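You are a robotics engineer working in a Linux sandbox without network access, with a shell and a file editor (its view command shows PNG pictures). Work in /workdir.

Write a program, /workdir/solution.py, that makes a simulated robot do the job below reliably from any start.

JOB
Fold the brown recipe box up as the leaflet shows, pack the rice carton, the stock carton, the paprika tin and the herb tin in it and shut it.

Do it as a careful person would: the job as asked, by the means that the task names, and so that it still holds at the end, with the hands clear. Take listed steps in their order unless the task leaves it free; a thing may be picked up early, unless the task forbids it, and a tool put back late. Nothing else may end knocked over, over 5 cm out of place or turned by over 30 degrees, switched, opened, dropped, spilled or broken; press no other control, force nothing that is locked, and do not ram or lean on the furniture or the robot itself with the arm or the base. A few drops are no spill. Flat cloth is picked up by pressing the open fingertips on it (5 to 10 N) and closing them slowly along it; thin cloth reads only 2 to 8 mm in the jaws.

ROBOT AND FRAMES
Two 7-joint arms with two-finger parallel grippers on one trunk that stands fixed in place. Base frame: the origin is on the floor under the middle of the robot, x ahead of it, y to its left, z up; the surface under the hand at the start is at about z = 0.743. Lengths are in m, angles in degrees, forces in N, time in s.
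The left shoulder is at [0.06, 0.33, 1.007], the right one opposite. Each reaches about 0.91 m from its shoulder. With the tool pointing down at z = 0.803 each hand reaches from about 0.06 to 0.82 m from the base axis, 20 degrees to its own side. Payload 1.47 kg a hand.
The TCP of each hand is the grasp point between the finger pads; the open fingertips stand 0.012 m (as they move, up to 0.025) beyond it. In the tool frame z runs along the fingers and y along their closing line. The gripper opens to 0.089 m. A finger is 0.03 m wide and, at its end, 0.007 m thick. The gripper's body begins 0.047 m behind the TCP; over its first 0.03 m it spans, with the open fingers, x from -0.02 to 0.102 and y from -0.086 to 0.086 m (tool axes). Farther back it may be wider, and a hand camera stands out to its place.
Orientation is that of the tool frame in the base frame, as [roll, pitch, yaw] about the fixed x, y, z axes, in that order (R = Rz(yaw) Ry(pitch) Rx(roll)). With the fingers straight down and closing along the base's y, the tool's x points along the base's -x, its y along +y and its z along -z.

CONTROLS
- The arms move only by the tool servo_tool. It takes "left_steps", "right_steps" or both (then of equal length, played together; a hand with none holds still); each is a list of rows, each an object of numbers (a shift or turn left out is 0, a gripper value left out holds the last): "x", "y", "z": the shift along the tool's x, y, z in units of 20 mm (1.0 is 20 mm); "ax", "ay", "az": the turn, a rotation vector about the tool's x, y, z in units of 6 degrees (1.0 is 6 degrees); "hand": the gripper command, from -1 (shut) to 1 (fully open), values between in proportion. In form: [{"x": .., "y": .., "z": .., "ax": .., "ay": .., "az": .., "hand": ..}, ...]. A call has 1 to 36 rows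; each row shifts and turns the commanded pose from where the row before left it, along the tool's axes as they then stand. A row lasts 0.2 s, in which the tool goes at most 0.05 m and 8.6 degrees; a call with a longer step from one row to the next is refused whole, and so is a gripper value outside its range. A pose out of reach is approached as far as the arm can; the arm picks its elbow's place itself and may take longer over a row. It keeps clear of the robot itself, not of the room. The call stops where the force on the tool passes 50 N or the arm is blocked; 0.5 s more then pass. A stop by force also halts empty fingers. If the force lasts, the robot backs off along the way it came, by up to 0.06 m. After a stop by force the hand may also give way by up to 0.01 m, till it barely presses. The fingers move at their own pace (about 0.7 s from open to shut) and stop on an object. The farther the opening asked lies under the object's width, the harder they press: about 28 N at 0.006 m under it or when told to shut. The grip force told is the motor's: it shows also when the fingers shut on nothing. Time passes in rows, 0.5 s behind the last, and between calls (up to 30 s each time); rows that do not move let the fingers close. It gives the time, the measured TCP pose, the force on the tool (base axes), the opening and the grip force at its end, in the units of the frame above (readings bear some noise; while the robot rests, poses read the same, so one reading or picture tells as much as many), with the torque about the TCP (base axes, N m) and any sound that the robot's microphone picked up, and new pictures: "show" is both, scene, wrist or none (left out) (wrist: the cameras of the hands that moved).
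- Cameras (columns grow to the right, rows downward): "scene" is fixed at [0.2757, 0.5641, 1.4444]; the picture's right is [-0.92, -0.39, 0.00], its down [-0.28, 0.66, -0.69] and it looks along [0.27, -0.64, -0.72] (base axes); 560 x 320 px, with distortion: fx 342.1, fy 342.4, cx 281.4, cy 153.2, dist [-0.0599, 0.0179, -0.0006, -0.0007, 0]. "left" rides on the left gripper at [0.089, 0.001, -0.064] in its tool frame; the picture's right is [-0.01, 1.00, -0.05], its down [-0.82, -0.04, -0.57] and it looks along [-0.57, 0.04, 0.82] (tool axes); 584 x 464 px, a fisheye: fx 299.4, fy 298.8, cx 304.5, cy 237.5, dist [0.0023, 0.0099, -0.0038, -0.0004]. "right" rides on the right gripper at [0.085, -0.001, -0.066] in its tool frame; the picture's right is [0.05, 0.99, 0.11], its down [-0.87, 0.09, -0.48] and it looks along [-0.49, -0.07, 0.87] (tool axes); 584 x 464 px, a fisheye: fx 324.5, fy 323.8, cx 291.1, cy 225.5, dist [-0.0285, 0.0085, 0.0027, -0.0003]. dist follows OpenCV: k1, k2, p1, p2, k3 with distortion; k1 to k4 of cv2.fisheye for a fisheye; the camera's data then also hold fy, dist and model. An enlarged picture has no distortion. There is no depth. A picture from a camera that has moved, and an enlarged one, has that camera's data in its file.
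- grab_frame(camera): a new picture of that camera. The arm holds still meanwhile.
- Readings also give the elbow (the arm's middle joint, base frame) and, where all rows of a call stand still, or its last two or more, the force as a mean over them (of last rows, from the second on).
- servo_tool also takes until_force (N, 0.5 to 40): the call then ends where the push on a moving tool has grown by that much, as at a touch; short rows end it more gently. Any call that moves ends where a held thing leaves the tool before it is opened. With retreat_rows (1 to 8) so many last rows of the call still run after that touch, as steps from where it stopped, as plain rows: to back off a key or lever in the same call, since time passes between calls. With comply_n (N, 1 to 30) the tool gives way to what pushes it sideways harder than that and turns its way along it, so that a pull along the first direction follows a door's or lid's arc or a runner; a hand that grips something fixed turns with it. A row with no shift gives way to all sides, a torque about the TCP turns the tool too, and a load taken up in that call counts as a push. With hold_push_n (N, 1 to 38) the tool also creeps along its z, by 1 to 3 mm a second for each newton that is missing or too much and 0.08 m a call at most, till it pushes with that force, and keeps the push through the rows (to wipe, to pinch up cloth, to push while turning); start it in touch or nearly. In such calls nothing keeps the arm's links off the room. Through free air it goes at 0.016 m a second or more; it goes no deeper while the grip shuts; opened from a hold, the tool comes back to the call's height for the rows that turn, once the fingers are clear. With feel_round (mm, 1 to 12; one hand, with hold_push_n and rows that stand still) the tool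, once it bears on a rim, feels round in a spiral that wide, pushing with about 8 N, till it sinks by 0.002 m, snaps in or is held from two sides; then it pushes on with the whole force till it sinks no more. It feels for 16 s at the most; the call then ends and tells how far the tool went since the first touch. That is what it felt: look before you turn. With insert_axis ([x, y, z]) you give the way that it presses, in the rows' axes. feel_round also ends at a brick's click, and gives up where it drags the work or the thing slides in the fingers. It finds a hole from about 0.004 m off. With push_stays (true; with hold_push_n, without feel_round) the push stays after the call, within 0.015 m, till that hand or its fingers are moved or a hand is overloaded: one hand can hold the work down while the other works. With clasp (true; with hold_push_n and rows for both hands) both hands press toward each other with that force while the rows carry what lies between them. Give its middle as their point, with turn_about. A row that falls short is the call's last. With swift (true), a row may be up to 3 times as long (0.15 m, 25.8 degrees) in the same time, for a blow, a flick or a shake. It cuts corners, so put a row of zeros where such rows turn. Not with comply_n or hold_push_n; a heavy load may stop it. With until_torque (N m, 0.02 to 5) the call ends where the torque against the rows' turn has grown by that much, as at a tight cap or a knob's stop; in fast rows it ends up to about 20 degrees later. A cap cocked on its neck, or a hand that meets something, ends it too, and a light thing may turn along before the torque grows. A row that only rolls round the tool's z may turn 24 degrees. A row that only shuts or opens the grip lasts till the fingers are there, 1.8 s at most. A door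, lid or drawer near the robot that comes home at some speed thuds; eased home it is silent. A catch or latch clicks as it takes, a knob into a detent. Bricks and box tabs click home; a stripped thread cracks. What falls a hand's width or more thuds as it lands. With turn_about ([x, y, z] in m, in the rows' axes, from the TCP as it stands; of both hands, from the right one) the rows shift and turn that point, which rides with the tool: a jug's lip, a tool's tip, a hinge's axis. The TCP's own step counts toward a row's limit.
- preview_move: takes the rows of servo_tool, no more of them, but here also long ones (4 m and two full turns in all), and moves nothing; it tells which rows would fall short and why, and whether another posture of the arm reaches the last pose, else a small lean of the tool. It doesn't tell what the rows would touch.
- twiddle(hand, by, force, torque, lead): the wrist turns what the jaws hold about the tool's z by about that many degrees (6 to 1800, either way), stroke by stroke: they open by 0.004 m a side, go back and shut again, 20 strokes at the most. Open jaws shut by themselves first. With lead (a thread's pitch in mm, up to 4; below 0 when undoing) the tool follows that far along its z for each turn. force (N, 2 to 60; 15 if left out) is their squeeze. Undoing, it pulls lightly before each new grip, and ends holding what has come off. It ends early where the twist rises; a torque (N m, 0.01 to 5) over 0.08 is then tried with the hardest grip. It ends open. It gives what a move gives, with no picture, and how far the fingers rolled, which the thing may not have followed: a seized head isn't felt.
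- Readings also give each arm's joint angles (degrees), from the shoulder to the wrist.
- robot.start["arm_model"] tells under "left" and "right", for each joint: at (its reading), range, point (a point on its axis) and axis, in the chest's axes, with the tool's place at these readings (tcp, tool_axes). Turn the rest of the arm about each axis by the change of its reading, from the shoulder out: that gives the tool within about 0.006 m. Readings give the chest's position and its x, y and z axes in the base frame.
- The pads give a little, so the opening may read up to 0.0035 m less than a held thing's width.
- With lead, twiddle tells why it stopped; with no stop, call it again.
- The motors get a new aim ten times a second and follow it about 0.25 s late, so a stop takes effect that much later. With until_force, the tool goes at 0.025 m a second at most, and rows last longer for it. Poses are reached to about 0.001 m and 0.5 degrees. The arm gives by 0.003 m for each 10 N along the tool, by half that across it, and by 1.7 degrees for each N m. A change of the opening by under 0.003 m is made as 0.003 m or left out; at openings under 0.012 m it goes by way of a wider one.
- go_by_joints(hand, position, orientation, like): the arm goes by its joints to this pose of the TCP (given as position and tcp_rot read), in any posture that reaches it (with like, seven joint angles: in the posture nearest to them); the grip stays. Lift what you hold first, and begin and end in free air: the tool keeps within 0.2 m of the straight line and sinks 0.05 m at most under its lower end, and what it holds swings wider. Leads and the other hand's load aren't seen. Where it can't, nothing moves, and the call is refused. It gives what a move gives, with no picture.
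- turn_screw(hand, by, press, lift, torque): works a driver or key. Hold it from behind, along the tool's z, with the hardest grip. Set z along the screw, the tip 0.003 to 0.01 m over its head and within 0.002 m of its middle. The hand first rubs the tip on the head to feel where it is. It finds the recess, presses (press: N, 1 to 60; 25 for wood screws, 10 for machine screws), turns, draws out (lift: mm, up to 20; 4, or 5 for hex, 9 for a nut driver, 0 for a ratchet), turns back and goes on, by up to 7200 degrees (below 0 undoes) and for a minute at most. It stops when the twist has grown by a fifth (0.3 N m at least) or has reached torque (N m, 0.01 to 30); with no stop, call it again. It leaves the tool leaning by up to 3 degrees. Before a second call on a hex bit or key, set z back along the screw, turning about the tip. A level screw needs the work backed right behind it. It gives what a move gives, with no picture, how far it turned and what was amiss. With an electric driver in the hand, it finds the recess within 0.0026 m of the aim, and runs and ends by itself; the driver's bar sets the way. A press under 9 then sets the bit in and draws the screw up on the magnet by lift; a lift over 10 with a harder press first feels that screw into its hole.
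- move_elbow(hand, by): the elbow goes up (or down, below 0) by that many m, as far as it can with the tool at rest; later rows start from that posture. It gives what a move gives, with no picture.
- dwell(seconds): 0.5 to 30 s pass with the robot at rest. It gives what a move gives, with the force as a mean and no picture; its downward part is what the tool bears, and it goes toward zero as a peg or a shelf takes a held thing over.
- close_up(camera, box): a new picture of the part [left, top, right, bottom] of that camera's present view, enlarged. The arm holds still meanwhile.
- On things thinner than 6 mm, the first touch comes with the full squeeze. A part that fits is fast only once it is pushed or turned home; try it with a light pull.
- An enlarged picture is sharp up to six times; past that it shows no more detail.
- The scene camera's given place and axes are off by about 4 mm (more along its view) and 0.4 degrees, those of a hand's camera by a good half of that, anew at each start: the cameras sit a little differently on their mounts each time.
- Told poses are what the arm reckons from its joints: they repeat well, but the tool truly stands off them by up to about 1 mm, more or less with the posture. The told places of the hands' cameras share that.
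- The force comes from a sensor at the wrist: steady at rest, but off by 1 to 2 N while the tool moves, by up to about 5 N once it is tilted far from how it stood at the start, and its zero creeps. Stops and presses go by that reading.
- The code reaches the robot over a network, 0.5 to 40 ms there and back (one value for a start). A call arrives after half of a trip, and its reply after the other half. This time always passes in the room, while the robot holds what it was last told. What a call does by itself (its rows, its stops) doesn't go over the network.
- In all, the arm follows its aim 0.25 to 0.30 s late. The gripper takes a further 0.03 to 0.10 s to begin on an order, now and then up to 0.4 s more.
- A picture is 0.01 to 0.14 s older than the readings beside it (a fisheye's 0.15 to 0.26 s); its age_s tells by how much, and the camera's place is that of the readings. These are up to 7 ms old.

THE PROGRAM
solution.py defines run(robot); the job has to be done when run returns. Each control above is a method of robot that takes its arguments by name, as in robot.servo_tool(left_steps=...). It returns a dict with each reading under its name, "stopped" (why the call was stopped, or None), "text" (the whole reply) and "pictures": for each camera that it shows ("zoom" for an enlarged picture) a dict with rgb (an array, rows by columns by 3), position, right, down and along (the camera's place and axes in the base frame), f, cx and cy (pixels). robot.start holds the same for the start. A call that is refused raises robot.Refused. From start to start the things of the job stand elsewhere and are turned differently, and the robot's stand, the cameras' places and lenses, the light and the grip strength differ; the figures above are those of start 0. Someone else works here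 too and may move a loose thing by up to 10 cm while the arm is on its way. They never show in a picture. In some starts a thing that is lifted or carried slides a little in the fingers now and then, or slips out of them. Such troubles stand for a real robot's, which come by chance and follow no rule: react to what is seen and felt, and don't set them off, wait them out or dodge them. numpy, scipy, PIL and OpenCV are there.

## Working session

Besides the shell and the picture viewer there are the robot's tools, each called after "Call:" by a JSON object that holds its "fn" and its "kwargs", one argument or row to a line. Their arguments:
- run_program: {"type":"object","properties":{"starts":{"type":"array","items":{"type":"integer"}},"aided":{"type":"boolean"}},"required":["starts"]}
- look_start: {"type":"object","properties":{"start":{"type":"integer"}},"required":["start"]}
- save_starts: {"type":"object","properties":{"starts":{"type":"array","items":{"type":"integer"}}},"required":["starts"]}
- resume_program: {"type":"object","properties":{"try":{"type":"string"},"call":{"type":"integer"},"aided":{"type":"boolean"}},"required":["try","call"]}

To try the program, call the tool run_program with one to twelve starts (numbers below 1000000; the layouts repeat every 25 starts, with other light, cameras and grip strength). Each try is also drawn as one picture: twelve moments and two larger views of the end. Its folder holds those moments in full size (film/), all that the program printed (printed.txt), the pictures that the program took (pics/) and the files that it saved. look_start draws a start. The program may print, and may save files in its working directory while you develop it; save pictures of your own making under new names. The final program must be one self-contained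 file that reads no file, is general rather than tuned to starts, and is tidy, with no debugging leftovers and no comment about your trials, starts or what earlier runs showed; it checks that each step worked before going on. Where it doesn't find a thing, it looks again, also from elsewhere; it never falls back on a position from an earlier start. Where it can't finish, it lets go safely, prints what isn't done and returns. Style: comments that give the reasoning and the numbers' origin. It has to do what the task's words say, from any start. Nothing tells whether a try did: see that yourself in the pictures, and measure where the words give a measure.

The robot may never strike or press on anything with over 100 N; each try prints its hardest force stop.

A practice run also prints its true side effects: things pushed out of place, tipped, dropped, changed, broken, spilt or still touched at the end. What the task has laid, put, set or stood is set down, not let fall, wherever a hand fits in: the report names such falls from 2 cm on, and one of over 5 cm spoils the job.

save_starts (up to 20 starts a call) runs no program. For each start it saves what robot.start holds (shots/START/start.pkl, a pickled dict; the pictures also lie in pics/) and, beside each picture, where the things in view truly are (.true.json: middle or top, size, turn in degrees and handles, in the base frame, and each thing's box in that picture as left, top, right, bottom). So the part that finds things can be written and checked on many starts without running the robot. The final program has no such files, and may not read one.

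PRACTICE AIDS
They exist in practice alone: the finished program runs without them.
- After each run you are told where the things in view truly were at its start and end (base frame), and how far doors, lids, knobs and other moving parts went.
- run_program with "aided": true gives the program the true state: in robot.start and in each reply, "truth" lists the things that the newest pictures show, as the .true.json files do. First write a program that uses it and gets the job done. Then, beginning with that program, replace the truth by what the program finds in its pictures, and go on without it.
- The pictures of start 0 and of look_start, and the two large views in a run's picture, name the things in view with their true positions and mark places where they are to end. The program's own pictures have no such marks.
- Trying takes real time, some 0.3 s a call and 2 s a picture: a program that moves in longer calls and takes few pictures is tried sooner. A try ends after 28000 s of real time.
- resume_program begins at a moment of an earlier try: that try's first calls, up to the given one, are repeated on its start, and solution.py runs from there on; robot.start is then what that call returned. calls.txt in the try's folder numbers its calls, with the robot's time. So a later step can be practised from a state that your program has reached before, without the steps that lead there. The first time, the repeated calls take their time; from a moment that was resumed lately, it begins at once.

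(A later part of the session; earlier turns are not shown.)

```bash
cd /workdir && cat src/e_goods.py
```

```text
# ---------------------------------------------------------------- moving the goods

# Goods are carried just high enough to pass over the others, which are about 30 mm high.
LIFT = 0.042
# This far under an item's width is a firm hold short of the full squeeze.
SQUEEZE = 0.005
# The microphone sticks out 57 mm behind the fingers. To keep it off the lid and its wings, a
# hand leans forward by this much, or works this far in front of the back wall.
OFF_LID = (0, -8)
BEFORE_LID = 0.088


def reach_left(hand, pose):
    """How much farther the arm could stretch. By the arm's model the wrist joint lies 0.247 m
    behind the TCP and 0.076 m off the tool's axis, and comes 0.637 m from the shoulder."""
    wrist = pose.p - 0.247 * pose.axes[:, 2] - vec(0.06, -SIDE[hand] * 0.33, 1.007)
    along = wrist @ pose.axes[:, 2]
    return 0.637 - np.hypot(along, np.linalg.norm(wrist - along * pose.axes[:, 2]) - 0.076)


def lid_room(box, pose):
    """Seen from above, the gap between the upright lid with its wings and the hand's camera,
    body, microphone and knuckles, which are taken as discs of 30 mm radius."""
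    if "back" not in box.folds:
        return np.inf
    knuckle = 0.024 + 0.36 * pose.opening
    discs = vec((0.09, 0), (0.03, 0), (-0.03, 0), (0, knuckle), (0, -knuckle))
    across, back, _ = ((pose.p + at_height(discs, -0.09) @ pose.axes.T - box.origin) @ box.axes).T
    return np.hypot(np.maximum(np.abs(across) - box.length / 2 - 0.7 * box.height, 0), back - box.width / 2).min() - 0.03


def around_lid(bench, hand, goal, z):
    """A route at a height: straight if that clears the lid, else out to a lane beside the box,
    where the hand has room to turn, along it and in again."""
    route, box = bench.arms.route, bench.box
    room = [lid_room(box, pose) for pose in route(hand, goal, z)]
    if min(room) > min(0.015, room[0] - 0.001):
        return route(hand, goal, z)
    out, lane = box.way(hand, 1, 0, 0), box.at(hand, box.length / 2 + box.height + 0.115, 0, 0)
    first, last = (pose.moved(out * max(0.0, (lane - pose.tip) @ out) + UP * max(0.0, z - pose.tip[2]))
                   for pose in (bench.arms.aim[hand], goal))
    return route(hand, first, z) + route(hand, last, z, first) + route(hand, goal, z, last)


def travel(bench, hand, goal):
    bench.arms.move(hand, *around_lid(bench, hand, goal, bench.level + 0.09))
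    bench.arms.settle(hand)


def stand_by(bench, hand):
    """Takes a hand to where it is clear of all that the other does with the goods."""
    pose = Pose((0.4, -SIDE[hand] * 0.33, bench.level + 0.22), hand_axes(hand, (0, 0), 45), 0.0)
    if np.linalg.norm(bench.arms.aim[hand].p - pose.p) > 0.005:
        travel(bench, hand, pose)


def overlap(a, b):
    """The area (square m) that two convex outlines share."""
    return cv2.intersectConvexConvex(*(cv2.convexHull(np.float32(outline[:, :2])) for outline in (a, b)))[0]


class Grasp:
    """How a hand holds an item: across its width, with the fingertips a depth below its top and
    a shift behind its middle, and leaning backward (against the item's heading)."""

    def __init__(self, hand, depth, lean=0.0, shift=0.0):
        self.hand, self.depth, self.lean, self.shift = hand, depth, lean, shift

    def spin(self, item):
        return (-SIDE[self.hand] * item.heading + 45) % 360 - 45

    def pose(self, item, opening):
        """The TCP is the same for every opening, so opening and shutting do not drag the item."""
        ahead = vec(cos(item.heading), sin(item.heading), 0)
        axes = hand_axes(self.hand, -self.lean * ahead, self.spin(item))
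        low = max(item.size[2] - self.depth, 0.005 + FINGER_WIDTH / 2 * abs(sin(self.lean)))
        return Pose(item.foot + UP * low - self.shift * ahead - axes[:, 2] * tip_reach(item.size[1]), axes, opening)

    def possible(self, bench, item):
        """In reach and clear of the lid. The last joint turns 175 degrees either way from where
        the camera faces away from the shoulder; 20 of them are left for the elbow's wandering."""
        inward = np.degrees(np.arctan2(0.33 + SIDE[self.hand] * item.foot[1], item.foot[0] - 0.06))
        pose = self.pose(item, item.size[1] + 0.02)
        return (abs(self.spin(item) + inward - 180) < 155 and reach_left(self.hand, pose) > 0.012
                and lid_room(bench.box, pose) > 0.01)

    def facing(self, bench, item):
        """The item with that of its equal headings which leaves most room for the fingers, and
        then needs least turning. None if they have no room at all."""
        things = [other.outline() for other in bench.items.values() if other.name != item.name]
        things += bench.box.outlines()[:1]

        def room(option):
            return sum(not any(overlap(with_fingers(option, margin)[1], thing) for thing in things)
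                       for margin in (0.0, 0.004, 0.008))

        headings = np.arange(0, 360, 15) if item.round else item.heading + np.array([0, 180])
        options = [option for option in (item.moved(item.foot, heading) for heading in headings)
                   if self.possible(bench, option) and room(option)]
        return min(options, key=lambda option: (-room(option), abs(self.spin(option) - 45)), default=None)


def nearer_hand(bench, item):
    return "right" if (item.foot - bench.box.origin * ("back" in bench.box.folds))[1] < 0 else "left"


def pick(bench, name, grasp):
    """Takes an item, after a last look from right above it. False if it has been moved or was
    not caught; bench.items then holds what is known of its place."""
    arms, hand, item = bench.arms, grasp.hand, grasp.facing(bench, bench.items[name])
    wide = min(OPEN, item.size[1] + 0.02)

    def look_from_above():
        stand_by(bench, OTHER[hand])
        travel(bench, hand, grasp.pose(item, wide).moved(UP * 0.07))
        return bench.find(bench.views([hand]), item)

    def look_all_over():
        stand_by(bench, hand)
        return bench.search(name)

    seen = look_from_above()
    if not seen:
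        seen = look_all_over()
        if np.linalg.norm(seen.foot - item.foot) <= 0.02:
            seen = look_from_above() or seen
    bench.items[name] = seen
    if np.linalg.norm(seen.foot - item.foot) > 0.02:
        return False
    item = seen.moved(seen.foot, item.heading + (0 if item.round else wrap(seen.heading - item.heading, 180)))
    if not grasp.possible(bench, item):
        return False
    around = grasp.pose(item, wide)
    arms.move(hand, around.moved(UP * 0.045), around.moved(UP * (grasp.depth + 0.008)), step=0.012)
    if not arms.move(hand, around, until_force=6):
        # The item may be a few millimetres narrower than it looks.
        for narrower in (0.0, 0.0031, 0.0062):
            arms.move(hand, around.opened(item.size[1] - narrower - SQUEEZE))
            if holding(arms, hand) and arms.reply[hand + "_grasp_force"] > 9:
                bench.items[name], arms.carrier = item, hand
                return True
        arms.move(hand, around)
    arms.shift(hand, UP * 0.06)
    bench.items[name] = look_all_over()
    return False


def holding(arms, hand):
    return arms.reply[hand + "_grasp_force"] > 5 and arms.measured(hand).opening > arms.aim[hand].opening + 0.0008


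def carry(bench, hand, path):
    """Carries the held item along a path. False if it slips out."""
    arms = bench.arms
    try:
        arms.move(hand, *path, step=0.025)
        arms.settle(hand)
    except Mishap:
        if holding(arms, hand):
            raise
    if not holding(arms, hand):
        arms.carrier = None
    return arms.carrier is not None


def release(arms, hand):
    arms.carrier = None
    arms.move(hand, arms.aim[hand].opened(arms.aim[hand].opening + 2 * SQUEEZE))
    arms.shift(hand, UP * 0.03, step=0.008)


def set_down(bench, grasp, goal, way_back):
    """Lowers the held item until it bears on its support and lets go. False if it slipped out,
    or if something is in the way; then it is taken back to where it stood."""
    arms, hand = bench.arms, grasp.hand
    down = grasp.pose(goal, arms.aim[hand].opening)
    arms.move(hand, down.moved(-UP * 0.004), until_force=3)
    arrived = holding(arms, hand) and arms.measured(hand).p[2] < down.p[2] + 0.016
    if arrived:
        bench.items[goal.name] = goal
    elif holding(arms, hand) and carry(bench, hand, way_back):
        arms.move(hand, grasp.pose(bench.items[goal.name], down.opening).moved(-UP * 0.004), until_force=3)
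    release(arms, hand)
    return arrived


def with_fingers(item, margin=0.0):
    """Outlines of an item and of the room that the opened fingers need beside it."""
    fingers = Item("fingers", item.foot, item.heading, vec(FINGER_WIDTH, item.size[1] + 0.046, 0) + 2 * margin)
    return [item.outline(), fingers.outline()]


def free_spot(bench, grasp, item, taboo):
    """The nearest place for an item that is clear of the taboo cells, the table's edges and the
    other goods. One that an upright hand does not reach counts as far, for it has to be fetched."""
    others = [other for other in bench.items.values() if other.name != item.name]
    for_item = taboo | (bench.table.depth(MAP) < 0.012) | footprint(sum(map(with_fingers, others), []), 0.01)
    for_fingers = footprint([other.outline() for other in others], 0.01)
    middle, best = MAP[len(MAP) // 2, MAP.shape[1] // 2], (np.inf, None)
    for heading in bench.table.heading + np.arange(0, 360, 45):
        body, fingers = with_fingers(item.moved((*middle, bench.level), heading))
        clash = sum(cv2.filter2D(np.float32(cells_used), -1, np.float32(footprint([outline])))
                    for cells_used, outline in ((for_item, body), (for_fingers, fingers)))
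        spots = MAP[::2, ::2][clash[::2, ::2] < 0.5]
        distances = np.linalg.norm(spots - item.foot[:2], axis=1)
        for index in np.argsort(distances):
            goal = item.moved((*spots[index], bench.level), heading)
            cost = distances[index] + abs(grasp.spin(goal) - 45) / 9000
            if cost > best[0]:
                break
            if grasp.possible(bench, goal):
                cost += reach_left(grasp.hand, Grasp(grasp.hand, grasp.depth).pose(goal, 0.0)) < 0.018
                best = min(best, (cost, goal), key=lambda option: option[0])
    return best[1]


def parking(bench, name, taboo):
    """The most upright grasp that takes an item to a free spot, and that spot; leaning toward
    the robot adds reach. If the item is hemmed in, a neighbour goes first."""
    loose = [item for item in bench.items.values() if item.name not in bench.packed]
    for item in sorted(loose, key=lambda other: np.linalg.norm(other.foot - bench.items[name].foot)):
        for lean in (0, 12, -12, 24, -24, 36, -36, 48, -48):
            grasp = Grasp(nearer_hand(bench, item), 0.02, lean)
            goal = grasp.facing(bench, item) and free_spot(bench, grasp, item, taboo)
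            if goal:
                return grasp, goal
    raise Trouble(f"no hand can get the {name} to a free spot")


def set_aside(bench, name, taboo):
    for _ in range(6):
        grasp, goal = parking(bench, name, taboo)
        if pick(bench, goal.name, grasp):
            start = bench.arms.aim[grasp.hand]
            path = around_lid(bench, grasp.hand, grasp.pose(goal, start.opening).moved(UP * 0.02), start.tip[2] + LIFT)
            if carry(bench, grasp.hand, path) and set_down(bench, grasp, goal, path[::-1]) and goal.name == name:
                return
    raise Trouble(f"the {name} could not be moved aside")


def shove(bench, hand, item, shift):
    """Pushes a packed item sideways along the floor with the flat of the shut fingers."""
    arms, way = bench.arms, unit(shift)
    # The rib on the finger's back begins 9 mm up, so 15 mm below the top it is the rib that pushes.
    behind = item.foot + UP * (item.size[2] - 0.015) - way * (item.size[1] / 2 + finger_thickness(0.0))
    touching = bench.box.pose(hand, behind, (0, -12) if item.round else (0, 0))
    ready = touching.moved(-way * 0.004)
    arms.move(hand, ready.moved(UP * 0.07), ready.moved(UP * 0.03), step=0.02)
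    if not arms.move(hand, ready, until_force=5):
        arms.move(hand, touching.moved(shift), ready.moved(shift), step=0.004)
        bench.items[item.name] = item.moved(item.foot + shift, item.heading)
    arms.shift(hand, UP * 0.03)


def drag(bench, hand, item, shift):
    """Slides an item by a press on its top, so light that the box stays where it is. The top is
    felt for from 4 cm above, since what has fallen may lie on edge or on another item."""
    arms, box = bench.arms, bench.box
    near_lid = max((item.foot + step - box.origin) @ box.axes[:, 1] for step in (0, shift)) > box.width / 2 - 0.075
    bench.go({hand: box.pose(hand, item.foot + UP * item.size[2], (0, -12 * near_lid)).backed(-UP, 0.04)})
    if arms.move(hand, arms.aim[hand].moved(-UP * 0.052), until_force=2):
        arms.press(hand, -UP, 4, 0.02, 0.006)
        arms.shift(hand, shift + 0.002 * unit(shift), step=0.003)
        bench.items[item.name] = item.moved(item.foot + shift, item.heading)
    arms.shift(hand, UP * 0.02)


def berth(bench, name):
    """Where an item is set down in the box, the shift by which it is then pushed, and the depth
    of the grasp. The stock goes along one side wall, the tins beside it near the front and the
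    back, the rice along the other side. Fingers need more room than the goods, so the first
    three are set down with room to spare and then pushed up close. The rice comes last: one
    finger goes between the tins. 13 mm stay free at the sides for the lid's wings."""
    box, item = bench.box, bench.items[name]
    stock, rice = bench.items["stock carton"], bench.items["rice carton"]
    side, wall = nearer_hand(bench, stock), box.length / 2 - SIDE_WALL
    tin = max(other.size[1] for other in bench.items.values() if other.round)

    def finger_room(goods, depth):
        return finger_thickness(box.height - goods.size[2] + depth) + 0.004

    spare = 2 * wall - 0.013 - stock.size[1] - tin - rice.size[1] - 0.004
    rice_depth = next((d for d in (0.018, 0.016, 0.014, 0.012) if finger_room(rice, d) < spare - 0.003), 0.010)
    gap = max(0.0, spare - finger_room(rice, rice_depth)) / 4
    if item is rice:
        depth, back = rice_depth, 0.002
        first = last = -wall + finger_room(rice, depth) + gap + rice.size[1] / 2
    elif item is stock:
        depth, back = 0.013, 0.002
        last = wall - 0.013 - gap - stock.size[1] / 2
        first = min(last, wall - finger_room(stock, depth) - 0.004 - stock.size[1] / 2)
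    else:
        depth, room = 0.015, (box.width - item.size[1] - CARD) / 2
        back = 0.007 - room if any(bench.items[other].round for other in bench.packed) else room - 0.004
        last = wall - 0.013 - 2 * gap - stock.size[1] - 0.001 - tin / 2
        first = min(last, last + gap - 0.018)
    return item.moved(box.at(side, first, back, CARD), box.heading), box.way(side, last - first, 0, 0), depth


def put_in(bench, name, grasp):
    """Carries the held item low over the table to the box's side, looks whether the box is still
    where it was, and takes the item over the wall to its berth."""
    hand, start = grasp.hand, bench.arms.aim[grasp.hand]

    def over():
        return grasp.pose(berth(bench, name)[0], start.opening).moved(UP * (bench.box.height + 0.015))

    beside = over().turned(over().p, UP, -SIDE[hand] * 25).moved(
        bench.box.at(hand, bench.box.length / 2 + 0.07, -0.025, CARD) - berth(bench, name)[0].foot)
    low = start.tip[2] + LIFT
    path = around_lid(bench, hand, beside.moved(UP * (low - beside.tip[2])), low) + [beside]
    if not carry(bench, hand, path):
        return False
    bench.locate([hand])
    return carry(bench, hand, [over()]) and set_down(bench, grasp, berth(bench, name)[0], [over()] + path[::-1])


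def in_box(box, item):
    return (np.abs((item.foot - box.origin) @ box.axes) < np.array(box.size) / 2).all()


def look_inside(bench, hand, names, roughly=False):
    """Looks for these goods in the box, from right over its front wall. A place that is known
    to 2 or 3 mm from setting the item down is only replaced if it is clearly wrong."""
    box = bench.box
    travel(bench, hand, box.pose(hand, box.at(hand, 0, box.width / 2 - 0.07, 0.13), OFF_LID))
    views = bench.views([hand])
    views[0].allow_for_shade()
    for name in names:
        known = bench.items[name]
        seen = bench.find(views, known.moved((*known.foot[:2], bench.level + CARD), box.heading), roughly)
        if seen and in_box(box, seen) and np.linalg.norm(seen.foot - known.foot) > (0 if roughly else 0.006):
            bench.items[name] = seen


def stow(bench, hand, name):
    """Brings an item that lies in the box to its final place."""
    goal, push, _ = berth(bench, name)
    for _ in range(3):
        item = bench.items[name]
        if np.linalg.norm(goal.foot - item.foot) > 0.008:
            drag(bench, hand, item, goal.foot - item.foot)
            look_inside(bench, hand, [name], roughly=True)
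    item = bench.items[name]
    rest = (goal.foot + push - item.foot) @ unit(push) if push.any() else 0.0
    if rest > 0.002:
        shove(bench, hand, item, rest * unit(push))
    bench.packed.append(name)


def pack_item(bench, name):
    hand = nearer_hand(bench, bench.items[name])
    for _ in range(9):
        item, box = bench.items[name], bench.box
        hand = hand if in_box(box, item) else nearer_hand(bench, item)
        stand_by(bench, OTHER[hand])
        if in_box(box, item):
            stow(bench, hand, name)
            return
        # One tin goes right by the upright lid, so tins are held leaning away from it.
        grasp = Grasp(hand, berth(bench, name)[2], *((10, 0.005) if item.round else ()))
        if grasp.facing(bench, item):
            if pick(bench, name, grasp):
                # What slips out of the fingers on the way may have fallen into the box, too.
                placed = put_in(bench, name, grasp)
                look_inside(bench, hand, [name], roughly=not placed)
                if not in_box(bench.box, bench.items[name]):
                    bench.look()
        elif overlap(with_fingers(item)[1], box.outlines()[0]):
            drag(bench, hand, item, box.way(hand, 0.04, 0, 0))
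        else:
            set_aside(bench, name, footprint(box.outlines(), 0.07))
    raise Trouble(f"the {name} could not be packed")


def clear_the_walls(bench):
    """The lid's tuck and wings go down inside the front and side walls, and need 8 mm there.
    Goods creep that way whenever the box slides."""
    box = bench.box
    hand = min(HANDS, key=lambda hand: np.linalg.norm(bench.arms.aim[hand].p - box.origin))
    stand_by(bench, OTHER[hand])
    look_inside(bench, hand, bench.packed)
    walls = [(box.way(side, -1, 0, 0), box.length / 2 - SIDE_WALL) for side in HANDS]
    for inward, distance in (*walls, (box.axes[:, 1], (box.width - CARD) / 2)):
        for item in list(bench.items.values()):
            gap = ((item.outline() - box.origin) @ inward).min() + distance
            if gap < 0.008:
                drag(bench, hand, item, (0.014 - gap) * inward)
```

```bash
cd /workdir && sed -n 1,330p src/f_fold.py
```

```text
# ---------------------------------------------------------------- laying the blank out

# Card cannot be lifted off a table. Its front wall is slid this far over the edge, which
# leaves the floor 20 mm and more inside it.
OVERHANG = 0.038
# The pinching and holding hands have most room and reach with the box this far ahead.
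WORK_X = 0.48


def work_places(bench):
    """The blank square to the table's edge and overhanging it, and the place for the later folds."""
    box, table = bench.box, bench.table
    ahead = vec(cos(table.heading), sin(table.heading), 0)
    x = (table.front + box.width / 2 + box.height - OVERHANG) / ahead[0]
    leftward = np.cross(UP, ahead)
    off_middle = (table.depth(vec(x, 0), slice(2, 3)) - table.depth(vec(x, 0), slice(1, 2))) / 2
    at_edge = vec(x, 0, bench.level) + leftward * np.clip(off_middle, -0.04, 0.04)
    return box.moved(at_edge, table.heading), box.moved(at_edge + ahead * max(0.0, WORK_X - x), table.heading)


def on_the_way(bench, goal, share):
    """The blank part of the way to a goal. It turns about the middle of its whole outline, and
    gives way toward the robot where it would touch the leaflet."""
    box = bench.box
    middle = vec(0, box.width / 2, 0)
    heading = box.heading + share * wrap(goal.heading - box.heading)
    place = (1 - share) * (box.origin + box.axes @ middle) + share * (goal.origin + goal.axes @ middle)
    origin = place - turn(UP, heading - 90) @ middle
    room = bench.table.depth(np.vstack(box.moved(origin, heading).outlines()), slice(3, 4)).min()
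    return box.moved(origin + vec(*bench.table.edges[3][0], 0) * max(0.0, 0.01 * sin(180 * share) - room), heading)


def clear_the_way(bench):
    """Sets aside the goods that the blank would sweep, or that lie where a hand comes in low:
    up to 9 cm beyond the side flaps' ends."""
    at_edge, later = work_places(bench)
    outlines = sum((on_the_way(bench, at_edge, share).outlines() for share in np.linspace(0, 1, 30)), [])
    length, width, height = later.size
    outlines.append(np.array([box.at(hand, length / 2 + out, back, 0) for box in (at_edge, later) for hand in HANDS
                              for out, back in ((2 * height + 0.08, -0.11), (2 * height + 0.08, 0.01),
                                                (2 * height + 0.01, width / 2 + 0.045), (0, width / 2 + 0.045))]))
    for name, item in list(bench.items.items()):
        if (footprint(outlines, 0.004) & footprint([item.outline()])).any():
            set_aside(bench, name, footprint(outlines, 0.012))


def slide(bench, goal):
    """Two fingertips press on the blank, left and right of its middle, and carry it along:
    rubber grips card better than the table does."""
    arms, box = bench.arms, bench.box
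    angle = wrap(goal.heading - box.heading)
    middle = box.at("left", 0, 0.02, 0)
    pair = box.moved(middle, -angle / 2)
    bench.go({hand: pair.pose(hand, pair.at(hand, 0.118, 0, CARD + 0.004), spin=35) for hand in HANDS}, 0.05)
    for hand in HANDS:
        bench.press_down(hand, 14, 0.015)
    # The arms and the rubber give, so the card lags by some millimetres.
    shift = goal.at("left", 0, 0.02, 0) - middle
    shift += unit(shift + 1e-9) * min(0.004, np.linalg.norm(shift))
    angle += np.clip(angle, -1.5, 1.5)
    shares = sweep(0, 1, min(0.2, 0.012 / (np.linalg.norm(shift) + 0.002 * abs(angle))))
    arms.play({hand: [arms.aim[hand].turned(middle, UP, share * angle).moved(share * shift) for share in shares]
               for hand in HANDS})
    arms.play({hand: [arms.aim[hand].moved(UP * 0.02)] for hand in HANDS})
    bench.box = goal


def look_down(bench):
    """Finds the flat blank, whichever way it is turned."""
    x, y, _ = bench.box.at("left", 0, 0.04, 0)
    bench.go({hand: bench.overhead(hand, x - 0.07, 0.15 - SIDE[hand] * y, 20).moved(-UP * 0.08) for hand in HANDS})
    return bench.locate(HANDS)


def lay_out(bench):
    look_down(bench)
    clear_the_way(bench)
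    goal = work_places(bench)[0]
    for _ in range(10):
        box = look_down(bench)
        angle, (across, ahead, _) = abs(wrap(goal.heading - box.heading)), (box.origin - goal.origin) @ goal.axes
        if angle < 1.5 and abs(across) < 0.01 and abs(ahead) < 0.004:
            return
        # The two hands keep clear of each other over a turn of 50 degrees.
        slide(bench, on_the_way(bench, goal, 1 / np.ceil(angle / 50 + 1e-6)))
    raise Trouble("the flat box does not slide to the table's edge")


# ---------------------------------------------------------------- front and back walls

# A crease keeps about half of the angle that it is bent to, and a tenth more after 20 s of
# holding. The flat ears stop the front and back walls at 135 degrees, so these stay near 73.
SET_TIME = 22
LEAST_WALL = 67


def raise_back_wall(bench, hand):
    """A press on the overhanging front wall tips the blank up like a seesaw. The hand goes under
    the lid's wing, the other holds the floor down, and lid and back wall swing over together."""
    arms, box, other = bench.arms, bench.box, OTHER[hand]
    length, width, height = box.size
    radius, outside = height + 0.6 * width, box.way(hand, 0.06, 0, 0)
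    # With the fingers 76 mm up, the microphone under the hand passes over the goods.
    first = np.degrees(np.arcsin(0.076 / radius))

    def under(angle):
        # Nearly level fingers, 40 mm in from the wing's end: the wing's own crease is weak.
        tip = box.at(hand, length / 2 - 0.051 + 0.85 * height, width / 2 + radius * cos(angle), radius * sin(angle))
        # The wrist trails toward the robot while the wing is far away.
        trail = np.interp(angle, (first, 75), (16, 0))
        lean = min(72, 70 + angle - first)
        pose = box.pose(hand, tip, (lean * cos(trail), -lean * sin(trail)), 100 + trail)
        return pose.backed(box.way(hand, 0, -sin(angle), cos(angle)))

    if box.folds.get("back", 0) < 40:
        overhang = -bench.table.depth(box.at(other, 0.03, -width / 2 - height, 0), slice(1))
        bench.go({other: bench.hover(other, 0.03, -width / 2 - height + 0.009 - FINGER_WIDTH / 2, (0, 0), 0),
                  hand: under(first).moved(outside)}, 0.07)
        # The finger overlaps the card by 9 mm and turns that lever by 30 degrees.
        arms.shift(other, -UP * (0.006 + (overhang - 0.009) * 0.58), step=0.003)
        if arms.force(other)[2] < 0.8:
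            return
        arms.move(hand, under(first))
        arms.shift(other, UP * 0.034, step=0.005)
    else:
        bench.go({hand: under(first).moved(outside)})
        arms.move(hand, under(first))
    # The holding hand leans back, out of the lid's way, and comes down on the still tilted floor.
    bench.go({other: bench.hover(other, 0.03, -0.034, (0, -46), 25, 0.025)}, 0.05)
    arms.shift(other, -UP * 0.024, step=0.008)
    bench.press_down(other, 32, 0.025)
    arms.move(hand, *[under(angle) for angle in sweep(first, 138, 7)])
    arms.wait(SET_TIME)
    arms.move(hand, *[under(angle) for angle in sweep(138, 62, 8)], under(62).moved(outside))
    box.folds["back"] = 74
    straighten_wing(bench, hand)


def straighten_wing(bench, hand):
    """Lifting the lid has bent its wing forward by some 10 degrees, into the side flap's way.
    A push would take the back wall along, so the wing is pinched and twisted back."""
    arms, box = bench.arms, bench.box
    length, width, height = box.size
    hinge, out = box.at(hand, length / 2 - 0.0112, width / 2, CARD / 2), box.way(hand, 1, 0, 0)
    upright = box.pose(hand, hinge + out * (0.85 * height - 0.035) + UP * (height + 0.6 * width), (72, 0), 90)
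    pinch = upright.turned(hinge, box.axes[:, 0], 76 - 90)
    around = pinch.opened(0.06)
    arms.move(hand, around.moved(out * 0.055), around, around.opened(0.012), pinch)
    arms.wait(0.2)
    arms.move(hand, *[pinch.turned(hinge, box.way(hand, 0, cos(76), sin(76)), SIDE[hand] * angle)
                      for angle in (6, 12, 16, 16, 16, 10, 3)])
    arms.move(hand, pinch.opened(0.012), around, around.moved(out * 0.055))


def raise_front_wall(bench, extra, hand="right"):
    """The narrow side of the leaning fingers is a ramp under the overhanging edge, and carries
    the wall up and over. The other hand holds the floor right behind, so the box does not turn."""
    arms, box, other = bench.arms, bench.box, OTHER[hand]
    _, width, height = box.size

    def below(angle):
        radius = np.interp(angle, (60, 110), (height, height - 0.012))
        beyond = np.interp(angle, (0, 60, 110), (0.030, 0.016, 0.0))
        pose = box.pose(hand, box.at(hand, 0.024, -width / 2 - radius * cos(angle) - CARD / 2 * sin(angle),
                                     CARD / 2 + radius * sin(angle) - CARD / 2 * cos(angle)), (0, -28), 180)
        return pose.moved(pose.axes @ vec(-FINGER_WIDTH / 2, 0, beyond))

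    first, away = max(0.0, box.folds.get("front", 0) - 10), -box.axes[:, 1]
    bench.go({other: bench.hover(other, 0.015, 0.015, (25, 0), 270), hand: below(first).moved(away * 0.02)})
    bench.press_down(other, 30, 0.02)
    arms.move(hand, below(first), step=0.005)
    over = [below(angle).moved(-away * extra * angle / 132) for angle in sweep(first, 132, 8)]
    arms.move(hand, *over)
    arms.wait(SET_TIME)
    arms.move(hand, *over[:-5:-1], over[-4].moved(away * 0.055), step=0.01)
    box.folds["front"] = 72


def raise_walls(bench):
    for _ in range(3):
        if bench.box.folds.get("back", 0) < 40:
            lay_out(bench)
        if bench.box.folds.get("back", 0) < LEAST_WALL:
            raise_back_wall(bench, "left" if bench.box.heading > 0 else "right")
            bench.look(folds=("back",))
    for attempt in range(3):
        if bench.box.folds.get("front", 0) < LEAST_WALL <= bench.box.folds["back"]:
            raise_front_wall(bench, 0.003 + 0.005 * attempt)
            bench.look(folds=WALLS)
    if min(bench.box.folds.get(wall, 0) for wall in ("front", "back")) < LEAST_WALL - 4:
        raise Trouble("the front and back walls do not stay up")


# ---------------------------------------------------------------- the ears

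def hold_front_wall(bench, hand):
    """Pinches the front wall, which sets it upright, takes the box to its place and holds it down."""
    arms, box, goal = bench.arms, bench.box, work_places(bench)[1]

    def pinch(box):
        return box.pose(hand, box.at(hand, box.length / 2 - 0.06, -box.width / 2, box.height - 0.03), spin=270)

    bench.go({hand: pinch(box).moved(box.way(hand, 0, -0.01, 0)).opened(0.05)})
    arms.move(hand, pinch(box).opened(0.02), pinch(box))
    arms.wait(0.4)
    if not 0.0015 < arms.measured(hand).opening < 0.008:
        raise Mishap("the front wall is not between the fingers")
    arms.move(hand, pinch(goal), step=0.01)
    bench.press_down(hand, 10, 0.012)
    bench.box = goal


def let_go(bench, hand):
    """Takes the weight off a pinch before opening it, so that the hand does not lurch down."""
    arms = bench.arms
    arms.shift(hand, UP * np.clip(arms.measured(hand).p[2] - arms.aim[hand].p[2], 0, 0.02))
    arms.move(hand, arms.aim[hand].opened(0.045))


def fold_ear(bench, hand, wall, top, seconds):
    """Shut fingers, leaning outward over the flat side flap, push an ear round and into the box."""
    arms, box = bench.arms, bench.box
    end, tilt = (1, box.folds["back"] - 2) if wall == "back" else (-1, 90)
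    up, inward = box.way(hand, 0, end * cos(tilt), sin(tilt)), box.way(hand, 0, -end * sin(tilt), cos(tilt))
    out = box.way(hand, 1, 0, 0)
    crease = box.at(hand, box.length / 2 - 0.0035, end * box.width / 2, CARD / 2) + 0.5 * box.height * up

    def behind(angle):
        tip = crease + (box.width / 2 - 0.0215) * (out * cos(angle) + inward * sin(angle))
        pose = box.pose(hand, tip, (52, -12) if wall == "back" else (48, 0), 90)
        return pose.backed(inward * cos(angle) - out * sin(angle), CARD / 2)

    bench.go({hand: behind(-20).moved(out * 0.05)}, 0.05)
    arms.move(hand, *[behind(angle) for angle in sweep(-35, top, 15)])
    arms.wait(seconds)
    arms.move(hand, *[behind(angle) for angle in sweep(top, 50, 20)], behind(50).moved(out * 0.05))
    box.folds[f"{hand} {wall} ear"] = 87


def fold_ears(bench, hand):
    """The front ear can be bent far enough to stay square at once. The back one meets the floor
    sooner, because its wall leans, and is held for a while instead."""
    leaning = bench.box.folds["front"]
    hold_front_wall(bench, OTHER[hand])
    bench.box.folds["front"] = 90
    bench.look([hand])
    fold_ear(bench, hand, "front", 162, 1)
    fold_ear(bench, hand, "back", 148, 15)
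    let_go(bench, OTHER[hand])
    bench.box.folds["front"] = leaning
    bench.look(folds=WALLS)


# ---------------------------------------------------------------- the side walls

def nudge_back_wall(bench, hand):
    """Folding the ears has pushed the back wall over. It is pulled upright by an ear, and then
    springs back by 12 degrees, to about the front wall's angle."""
    arms, box = bench.arms, bench.box

    def on_ear(wall, opening=0.0):
        # A point near the ear's end, 60 mm from the wall's crease and 60 degrees ahead of the wall.
        back, up = box.width / 2 + 0.06 * cos(wall + 60), 0.06 * sin(wall + 60)
        return box.pose(hand, box.at(hand, box.length / 2 - 0.002, back, up - 0.018), OFF_LID, opening=opening)

    leaning = box.folds["back"]
    bench.go({hand: on_ear(leaning, 0.03)})
    arms.move(hand, on_ear(leaning))
    arms.move(hand, *[on_ear(wall) for wall in (*sweep(leaning, 90, 7), 84, 78)], step=0.004)
    arms.move(hand, on_ear(78, 0.03))
    box.folds["back"] = 77


def match_walls(bench):
    for _ in range(3):
        if bench.box.folds["back"] < bench.box.folds["front"] - 2:
            nudge_back_wall(bench, "left")
            bench.look(folds=WALLS)


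def clamp_ears(bench, hand):
    """One pinch takes the raised ends of both ears of a side. Pushing them down pulls both walls
    upright, by a degree for each 1.1 mm. Past 90 degrees a wall is in the inner wall's way, and
    under 85 its ear holds that wall too high for the tabs to catch. So the pinch is taken as high
    as is needed for the middle of that range, and ends on the floor."""
    arms, box = bench.arms, bench.box
    angles = box.folds["front"], box.folds["back"]
    drop = (box.width / 2 - 0.005) * np.radians(min(88.3 - np.mean(angles), 90.3 - max(angles)))

    def on_ears(height, opening):
        return box.pose(hand, box.at(hand, box.length / 2 - 0.0035, -0.001, CARD + height), OFF_LID, 0, opening).backed(-UP)

    bench.go({hand: on_ears(drop, 0.036)})
    arms.move(hand, on_ears(drop, 0.0))
    if not 0.0015 < arms.measured(hand).opening < 0.008:
        raise Mishap("the ears are not between the fingers")
    arms.move(hand, on_ears(-0.009, 0.0), step=0.003)
    box.folds.update(front=85, back=89)


def beneath_side(box, hand, angle):
    """Shut fingers behind the side flap as it stands up; they come upright as it does."""
    leaning = np.clip((88 - angle) / 45, 0, 1)
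    radius = box.height + 0.007 + np.interp(angle, (20, 60), (box.height - 0.013, 0.45 * box.height))
    tip = box.at(hand, box.length / 2 + radius * cos(angle) + FINGER_END * (1 - leaning),
                 (0.0235 - box.width / 2) * leaning + (box.width / 2 - BEFORE_LID) * (1 - leaning),
                 CARD / 2 + radius * sin(angle))
    pose = box.pose(hand, tip, (48 * leaning, 0), 90 * leaning)
    return pose.backed(box.way(hand, -sin(angle), 0, cos(angle)), CARD / 2)


def on_inner_wall(box, hand, angle, distance):
    """A point of the inner wall's back as it rolls over; the 7 mm top strip takes most of the
    first 90 degrees."""
    out, top = box.way(hand, 1, 0, 0), min(0.85 * angle, 90)
    return (box.at(hand, box.length / 2, box.width / 2 - BEFORE_LID, CARD / 2 + box.height)
            + 0.007 * (UP * cos(top) - out * sin(top)) + distance * (UP * cos(angle) - out * sin(angle))
            + CARD / 2 * (out * cos(angle) + UP * sin(angle)))


def stand_side_up(bench, hand):
    """The other hand lifts the box by what it holds, this one goes under the side flap, and the
    box is set down again. Shut fingers raise the flap and bend it over the ears. False if the
    box slid in the fingers or the flap was missed."""
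    arms, box, other = bench.arms, bench.box, OTHER[hand]
    out, low, upright_zero = box.way(hand, 1, 0, 0), beneath_side(box, hand, 14), arms.zero[hand]
    bench.go({hand: low.moved(out * 0.035 + UP * 0.02)})
    level = arms.measured(other).opened(0.0)
    tilted = level.turned(box.at(other, box.length / 2, 0, 0), box.axes[:, 1], SIDE[other] * 4)
    arms.move(other, tilted.moved(UP * 0.02), step=0.005)
```

```bash
cd /workdir && sed -n 331,600p src/f_fold.py
```

```text
    arms.move(hand, low.moved(out * 0.025), low)
    arms.move(other, level, until_force=4)
    if arms.measured(other).p[2] > level.p[2] + 0.004 or arms.measured(other).opening < 0.0015:
        arms.shift(hand, out * 0.035)
        return False
    bench.press_down(other, 10, 0.012)
    arms.zero[hand] = upright_zero
    arms.move(hand, *[beneath_side(box, hand, angle) for angle in sweep(14, 90, 6)],
              *[box.pose(hand, on_inner_wall(box, hand, angle, np.interp(angle, (40, 80), (0.47 * box.height, 0.042)))
                         + out * FINGER_END * np.interp(angle, (20, 45), (2, 1))) for angle in sweep(0, 80, 8)])
    # The bent flap pushes back with about 2 N.
    return np.linalg.norm(arms.force(hand)) > 0.9


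def take_side_up(bench, hand):
    """A side that has sprung open again arches over its ears. The open hand sets it upright,
    leaning outward so that the inner finger stays above the arch."""
    box = bench.box

    def outer_pad(out, up, opening):
        tip = box.at(hand, box.length / 2 + out - cos(35) * opening / 2, box.width / 2 - BEFORE_LID,
                     up + sin(35) * opening / 2)
        return box.pose(hand, tip, (35, 0), 0, opening)

    leaning, high = box.folds[hand + " outer"], box.height - 0.009
    bench.go({hand: outer_pad(box.height * cos(leaning) + 0.012, box.height * sin(leaning) - 0.018, OPEN)}, 0.13)
    bench.arms.move(hand, outer_pad(CARD / 2, high, OPEN), outer_pad(CARD / 2, high, 0.05), step=0.004)


def roll_side_in(bench, hand, sprung):
    """The fingers open astride the wall: the inner pad swings the inner wall down, and the outer
    one closes in once it is below the wall's top. False if it jams."""
    arms, box = bench.arms, bench.box
    out, hinge = box.way(hand, 1, 0, 0), box.at(hand, box.length / 2, 0, 0)

    def astride(angle):
        pad = on_inner_wall(box, hand, angle, np.interp(angle, (80, 115, 150), (0.036, 0.039, box.height - 0.0085)))
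        pad = pad + UP * FINGER_END * max(0, cos(angle))
        opening = (hinge - pad) @ out + CARD / 2 + np.interp(angle, (105, 125), (0.013, 0.0))
        return box.pose(hand, pad + out * opening / 2, opening=opening)

    first = 125 if sprung else 80
    arms.move(hand, astride(first), step=0.004)
    for angles in np.array_split(sweep(first, 160, 6), 3):
        arms.move(hand, *[astride(angle) for angle in angles])
        if np.linalg.norm(arms.force(hand)) > 15:
            return False
    # With fresh creases the tabs scrape along the floor over the last 20 degrees; a lift eases them.
    lift = UP * (0.0 if sprung else 0.006)
    arms.move(hand, *[astride(angle).moved(lift * (angle - 160) / 20) for angle in sweep(160, 180, 4)])
    arms.move(hand, arms.aim[hand].opened(0.0))
    for _ in range(15):
        # Outer wall, ears and inner wall make three layers of card.
        if arms.measured(hand).opening < 3.5 * CARD:
            break
        arms.shift(hand, UP * np.clip(arms.force(hand)[2] / 2500, -0.002, 0.002))
        arms.wait(0.6)
    return 2.5 * CARD < arms.measured(hand).opening < 3.9 * CARD


def seat_tabs(bench, hand):
    """The inner wall's two tabs have barely caught in their slots. The pinch slides down the wall,
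    which drags them in, and a press on the wall's top sets them home. True if they have clicked."""
    arms, box = bench.arms, bench.box
    for _ in range(18):
        # The robot's own stop is at 50 N, and a step adds 5.
        at_end = arms.measured(hand).tip[2] < bench.level + CARD or np.linalg.norm(arms.force(hand)) > 41
        if at_end or arms.heard.count("click") >= 2:
            break
        arms.shift(hand, -UP * 0.002)
    # The pinch tells where the 10 mm thick wall is; the press goes on its inner half.
    wall = (arms.measured(hand).p - box.origin) @ box.way(hand, 1, 0, 0)
    top = box.at(hand, wall - 0.0025, box.width / 2 - BEFORE_LID + 0.008, box.height + CARD)
    let_go(bench, hand)
    above = box.pose(hand, top + UP * 0.009)
    bench.go({hand: above}, 0.09)
    arms.press(hand, -UP, 30, 0.03, 0.006)
    # Two clicks may sound as one; a wall that still stands on a tab is 3 mm too high.
    low = arms.measured(hand).tip[2] < top[2] + 0.001
    arms.move(hand, above, step=0.006)
    return arms.heard.count("click") + low >= 2


def hold_side_wall(bench, hand):
    box = bench.box
    pinch = box.pose(hand, box.at(hand, box.length / 2 - 0.0035, box.width / 2 - BEFORE_LID, 0.014))
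    bench.go({hand: pinch.opened(0.05)})
    bench.arms.move(hand, pinch.opened(0.02), pinch)
    bench.arms.wait(0.4)
    bench.press_down(hand, 8, 0.012)


def fold_side(bench, hand, hold):
    """Stands a side up, rolls it in and seats it, while the other hand holds the box."""
    arms, other = bench.arms, OTHER[hand]
    creases = [f"{hand} {panel}" for panel in ("outer", "top", "inner", "front ear", "back ear")]

    def bent():
        return tuple(name for name in creases[:3:2] if name in bench.box.folds)

    for attempt in range(6):
        unheld, sprung = {wall: bench.box.folds[wall] for wall in WALLS}, bent()
        hold(bench, other)
        # An ear may slip in the pinch. From behind the front wall, the camera sees how that leans.
        upright = bench.look([hand], ("front", *sprung), back=-0.035).folds["front"] > 83 - attempt
        if upright and sprung:
            take_side_up(bench, hand)
        if upright and (sprung or stand_side_up(bench, hand)):
            # If it is let go from here on, the side's three creases spring back to these angles.
            bench.box.folds.update(zip(creases, (52, 37, 62)))
            arms.heard = arms.heard if sprung else ""
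            if roll_side_in(bench, hand, sprung) and seat_tabs(bench, hand):
                let_go(bench, other)
                bench.box.folds.update(dict.fromkeys(creases, 90))
                bench.look(folds=WALLS)
                return
            eased = arms.measured(hand).opened(OPEN)
            arms.move(hand, eased, eased.moved(UP * (bench.level + 0.12 - eased.tip[2])), step=0.006)
        let_go(bench, other)
        bench.box.folds.update(unheld)
        bench.look(folds=WALLS + bent())
    raise Trouble(f"the {hand} side wall does not lock")


# ---------------------------------------------------------------- the lid

WINGS = ("left wing", "right wing")


def fold_wing(bench, hand):
    """The other hand pinches the tuck flap from above, which steadies the lid and holds the box
    down. This one, nearly level, pushes the wing round and squeezes it against the lid."""
    arms, box, other = bench.arms, bench.look(folds=WALLS + WINGS), OTHER[hand]
    length, width, height = box.size
    forward, out = box.way(hand, 0, -1, 0), box.way(hand, 1, 0, 0)
    back = width / 2 + height * cos(box.folds["back"])
    crease = box.at(hand, length / 2 - 0.0112, back, height + 0.6 * width)

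    def at(angle, astride=True):
        pad = (crease + 0.66 * height * (out * cos(angle) + forward * sin(angle))
               + CARD / 2 * (out * sin(angle) - forward * cos(angle))
               - forward * FINGER_END * np.interp(angle, (50, 90), (1, 0)))
        opening = astride * ((pad - crease) @ forward + CARD / 2 + np.interp(angle, (100, 125), (0.012, 0.0)))
        pose = box.pose(hand, pad - forward * opening / 2, (78, 0), 90, opening)
        return pose.moved(-pose.axes[:, 0] * FINGER_WIDTH / 2)

    pinch = box.pose(other, box.at(hand, 0.02, back, 1.9 * height + width - 0.028), (25, 0), 90)
    around = pinch.moved(-forward * 0.008).opened(0.06)
    bench.go({hand: at(-35, False).moved(out * 0.04), other: around}, 2 * height + width + 0.025)
    arms.move(other, around.opened(0.012), pinch)
    if arms.measured(other).opening < 0.0015:
        raise Mishap("the tuck flap is not between the fingers")
    bench.press_down(other, 14, 0.014)
    arms.move(hand, *[at(angle, False) for angle in sweep(-45, 85, 10)])
    arms.move(hand, at(85), step=0.005)
    arms.move(hand, *[at(angle) for angle in sweep(85, 171, 8)])
    arms.wait(0.6)
    arms.move(hand, *[at(angle) for angle in sweep(171, 60, 10)], at(60).moved(out * 0.06))
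    arms.press(other, -UP, 1, 0.012, 0.008)
    arms.move(other, pinch.opened(0.012), around)
    arms.move(other, around.moved(UP * 0.06), around.moved(UP * 0.06 - out * 0.12 + forward * 0.12))
    box.folds[hand + " wing"] = 93


def tuck_in(bench, hand):
    """The hand pulls the lid down by its tuck flap, and the wings slide in. It bends the tuck
    down over the front wall and carries its tip up and over that wall, as the lid rises again.
    The other hand then presses the lid home. One of the two always holds the box down, for the
    goods creep into the tuck's way when it slides."""
    arms, box, other = bench.arms, bench.box, OTHER[hand]
    length, width, height = box.size
    lid, tuck = width - CARD, 0.9 * height
    # A push near the holding hand does not turn the box.
    near = length / 2 - 0.07
    # The tuck is bent some 22 degrees beyond where it would rest; then it bears on the finger well enough to be lifted.
    past = lid + tuck * cos(45 + 0.6 * box.folds.get("tuck", 0))

    def from_hinge(out, forward, up):
        return box.at(other, out, width / 2 - forward, CARD / 2 + height + up)

    def finger(forward, up, lean=0, out=near):
        return box.pose(hand, from_hinge(out, forward + FINGER_WIDTH / 2, up), (0, -lean))

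    def on_tuck(rise):
        # The top of the upright lid is only within reach of a hand that leans toward the robot.
        radius = lid + tuck - 0.018
        return finger(min(past, radius * cos(rise) - FINGER_WIDTH * np.interp(rise, (0, 25), (0.5, 1))),
                      radius * sin(rise) + CARD / 2, np.interp(rise, (60, 95), (0, 18)),
                      np.interp(rise, (0, 48), (near, 0)))

    def on_lid(rise):
        tip = from_hinge(length / 2 - 0.028, 0.7 * lid * cos(rise) - FINGER_WIDTH / 2, 0.7 * lid * sin(rise))
        return box.pose(other, tip, (45, 0), 180).backed(-UP)

    on_wall = box.pose(other, box.at(other, length / 2 + 0.002, 0, height + 0.004), (45, 0), 180, 0.012)
    first = max(55, 101 - box.folds.get("lid", 0))
    bench.go({other: on_wall.moved(box.way(other, 0.1, 0, 0.03)),
              hand: on_tuck(first).moved(box.way(hand, 0.15, -0.15 * sin(first), 0))})
    arms.move(other, on_wall, step=0.02)
    bench.press_down(other, 26, 0.022)
    # A pressing arm also pushes away from its shoulder; 5 mm back cancels that.
    arms.shift(other, box.way(other, 0, -0.005, 0))
    arms.move(hand, on_tuck(first).moved(box.way(hand, 0.15, 0, 0)), *[on_tuck(rise) for rise in sweep(first + 5, 48, 5)])
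    if np.linalg.norm(arms.force(hand)) > 3.2:
        raise Trouble("a wing of the lid has landed on a side wall")
    arms.move(hand, *[on_tuck(rise) for rise in sweep(48, 4, 4)])
    # The finger goes down past the tuck's tip and takes it along up, leaning so that it does not slip off.
    arms.move(hand, finger(past + 0.005, 0.002, 7), finger(past, -0.8 * tuck, 7), step=0.005)
    arms.move(hand, finger(past - 0.002, -0.4 * tuck, 5), finger(max(past - 0.15 * tuck, width + 0.008), 0.005),
              step=0.003)
    arms.move(hand, finger(width - 0.02, 0.005), finger(width - 0.009, 0.003, 10), step=0.005)
    bench.press_down(hand, 14, 0.015)
    arms.play({hand: [arms.aim[hand].moved(box.way(hand, 0, -0.002, 0))],
               other: [on_wall.moved(box.way(other, 0.005, 0, 0.08)), on_lid(45)]})
    # At this rise the tuck's tip is 16 mm deep behind the wall.
    inside = np.degrees(np.arcsin((tuck - 0.016) / lid))
    arms.move(other, *[on_lid(rise) for rise in sweep(45, inside, 4)], step=0.007)
    arms.move(hand, finger(width - 0.008, 0.003, 10), finger(width + 0.02, 0.006, 10), step=0.007)
    arms.move(other, *[on_lid(rise) for rise in sweep(inside, -7, 4)], until_force=12)
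    arms.wait(3)
    rise = np.degrees(np.arcsin((arms.measured(other).p[2] - on_lid(0).p[2]) / (0.7 * lid)))
    arms.shift(other, UP * 0.02, step=0.005)
    return rise < 3


def lid_cover(bench):
    """The share of the box's two front corners at which the cameras see card at the rim's height,
    and not the dark inside or the goods: all of it under a shut lid, little under one that has sprung up."""
    bench.box.folds.update(front=90, back=90, lid=91, tuck=88)
    box, shares = bench.look(), []
    for hand, view in zip(HANDS, bench.latest[-2:]):
        corner = np.array([[box.at(hand, box.length / 2 - 0.016 - inward, back + 0.008 - box.width / 2, box.height + CARD)
                            for inward in np.linspace(0, 0.02, 11)] for back in np.linspace(0, 0.02, 11)])
        view.allow_for_shade()
        colour = view.sample(view.colour, view.project(corner))
        # Brown lies about as far above green in red as below it in blue.
        brown = np.abs(colour[..., 0] - colour[..., 1] - 0.45 * warmth(colour)) < 0.15
        shares.append(np.mean(brown & (warmth(colour) > 0.15)))
    return np.mean(shares)


def shut_lid(bench):
    hand = "left" if bench.look(folds=WALLS + WINGS).origin[1] > 0 else "right"
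    for _ in range(3):
        felt_level = tuck_in(bench, hand)
        cover = lid_cover(bench)
        if felt_level and cover > 0.85:
            return
        if cover > 0.5:
            raise Trouble("the lid stays ajar")
        # With its tuck outside, the lid springs back to this angle.
        bench.box.folds.update(lid=55, tuck=50)
    raise Trouble("the tuck flap does not go in")
```

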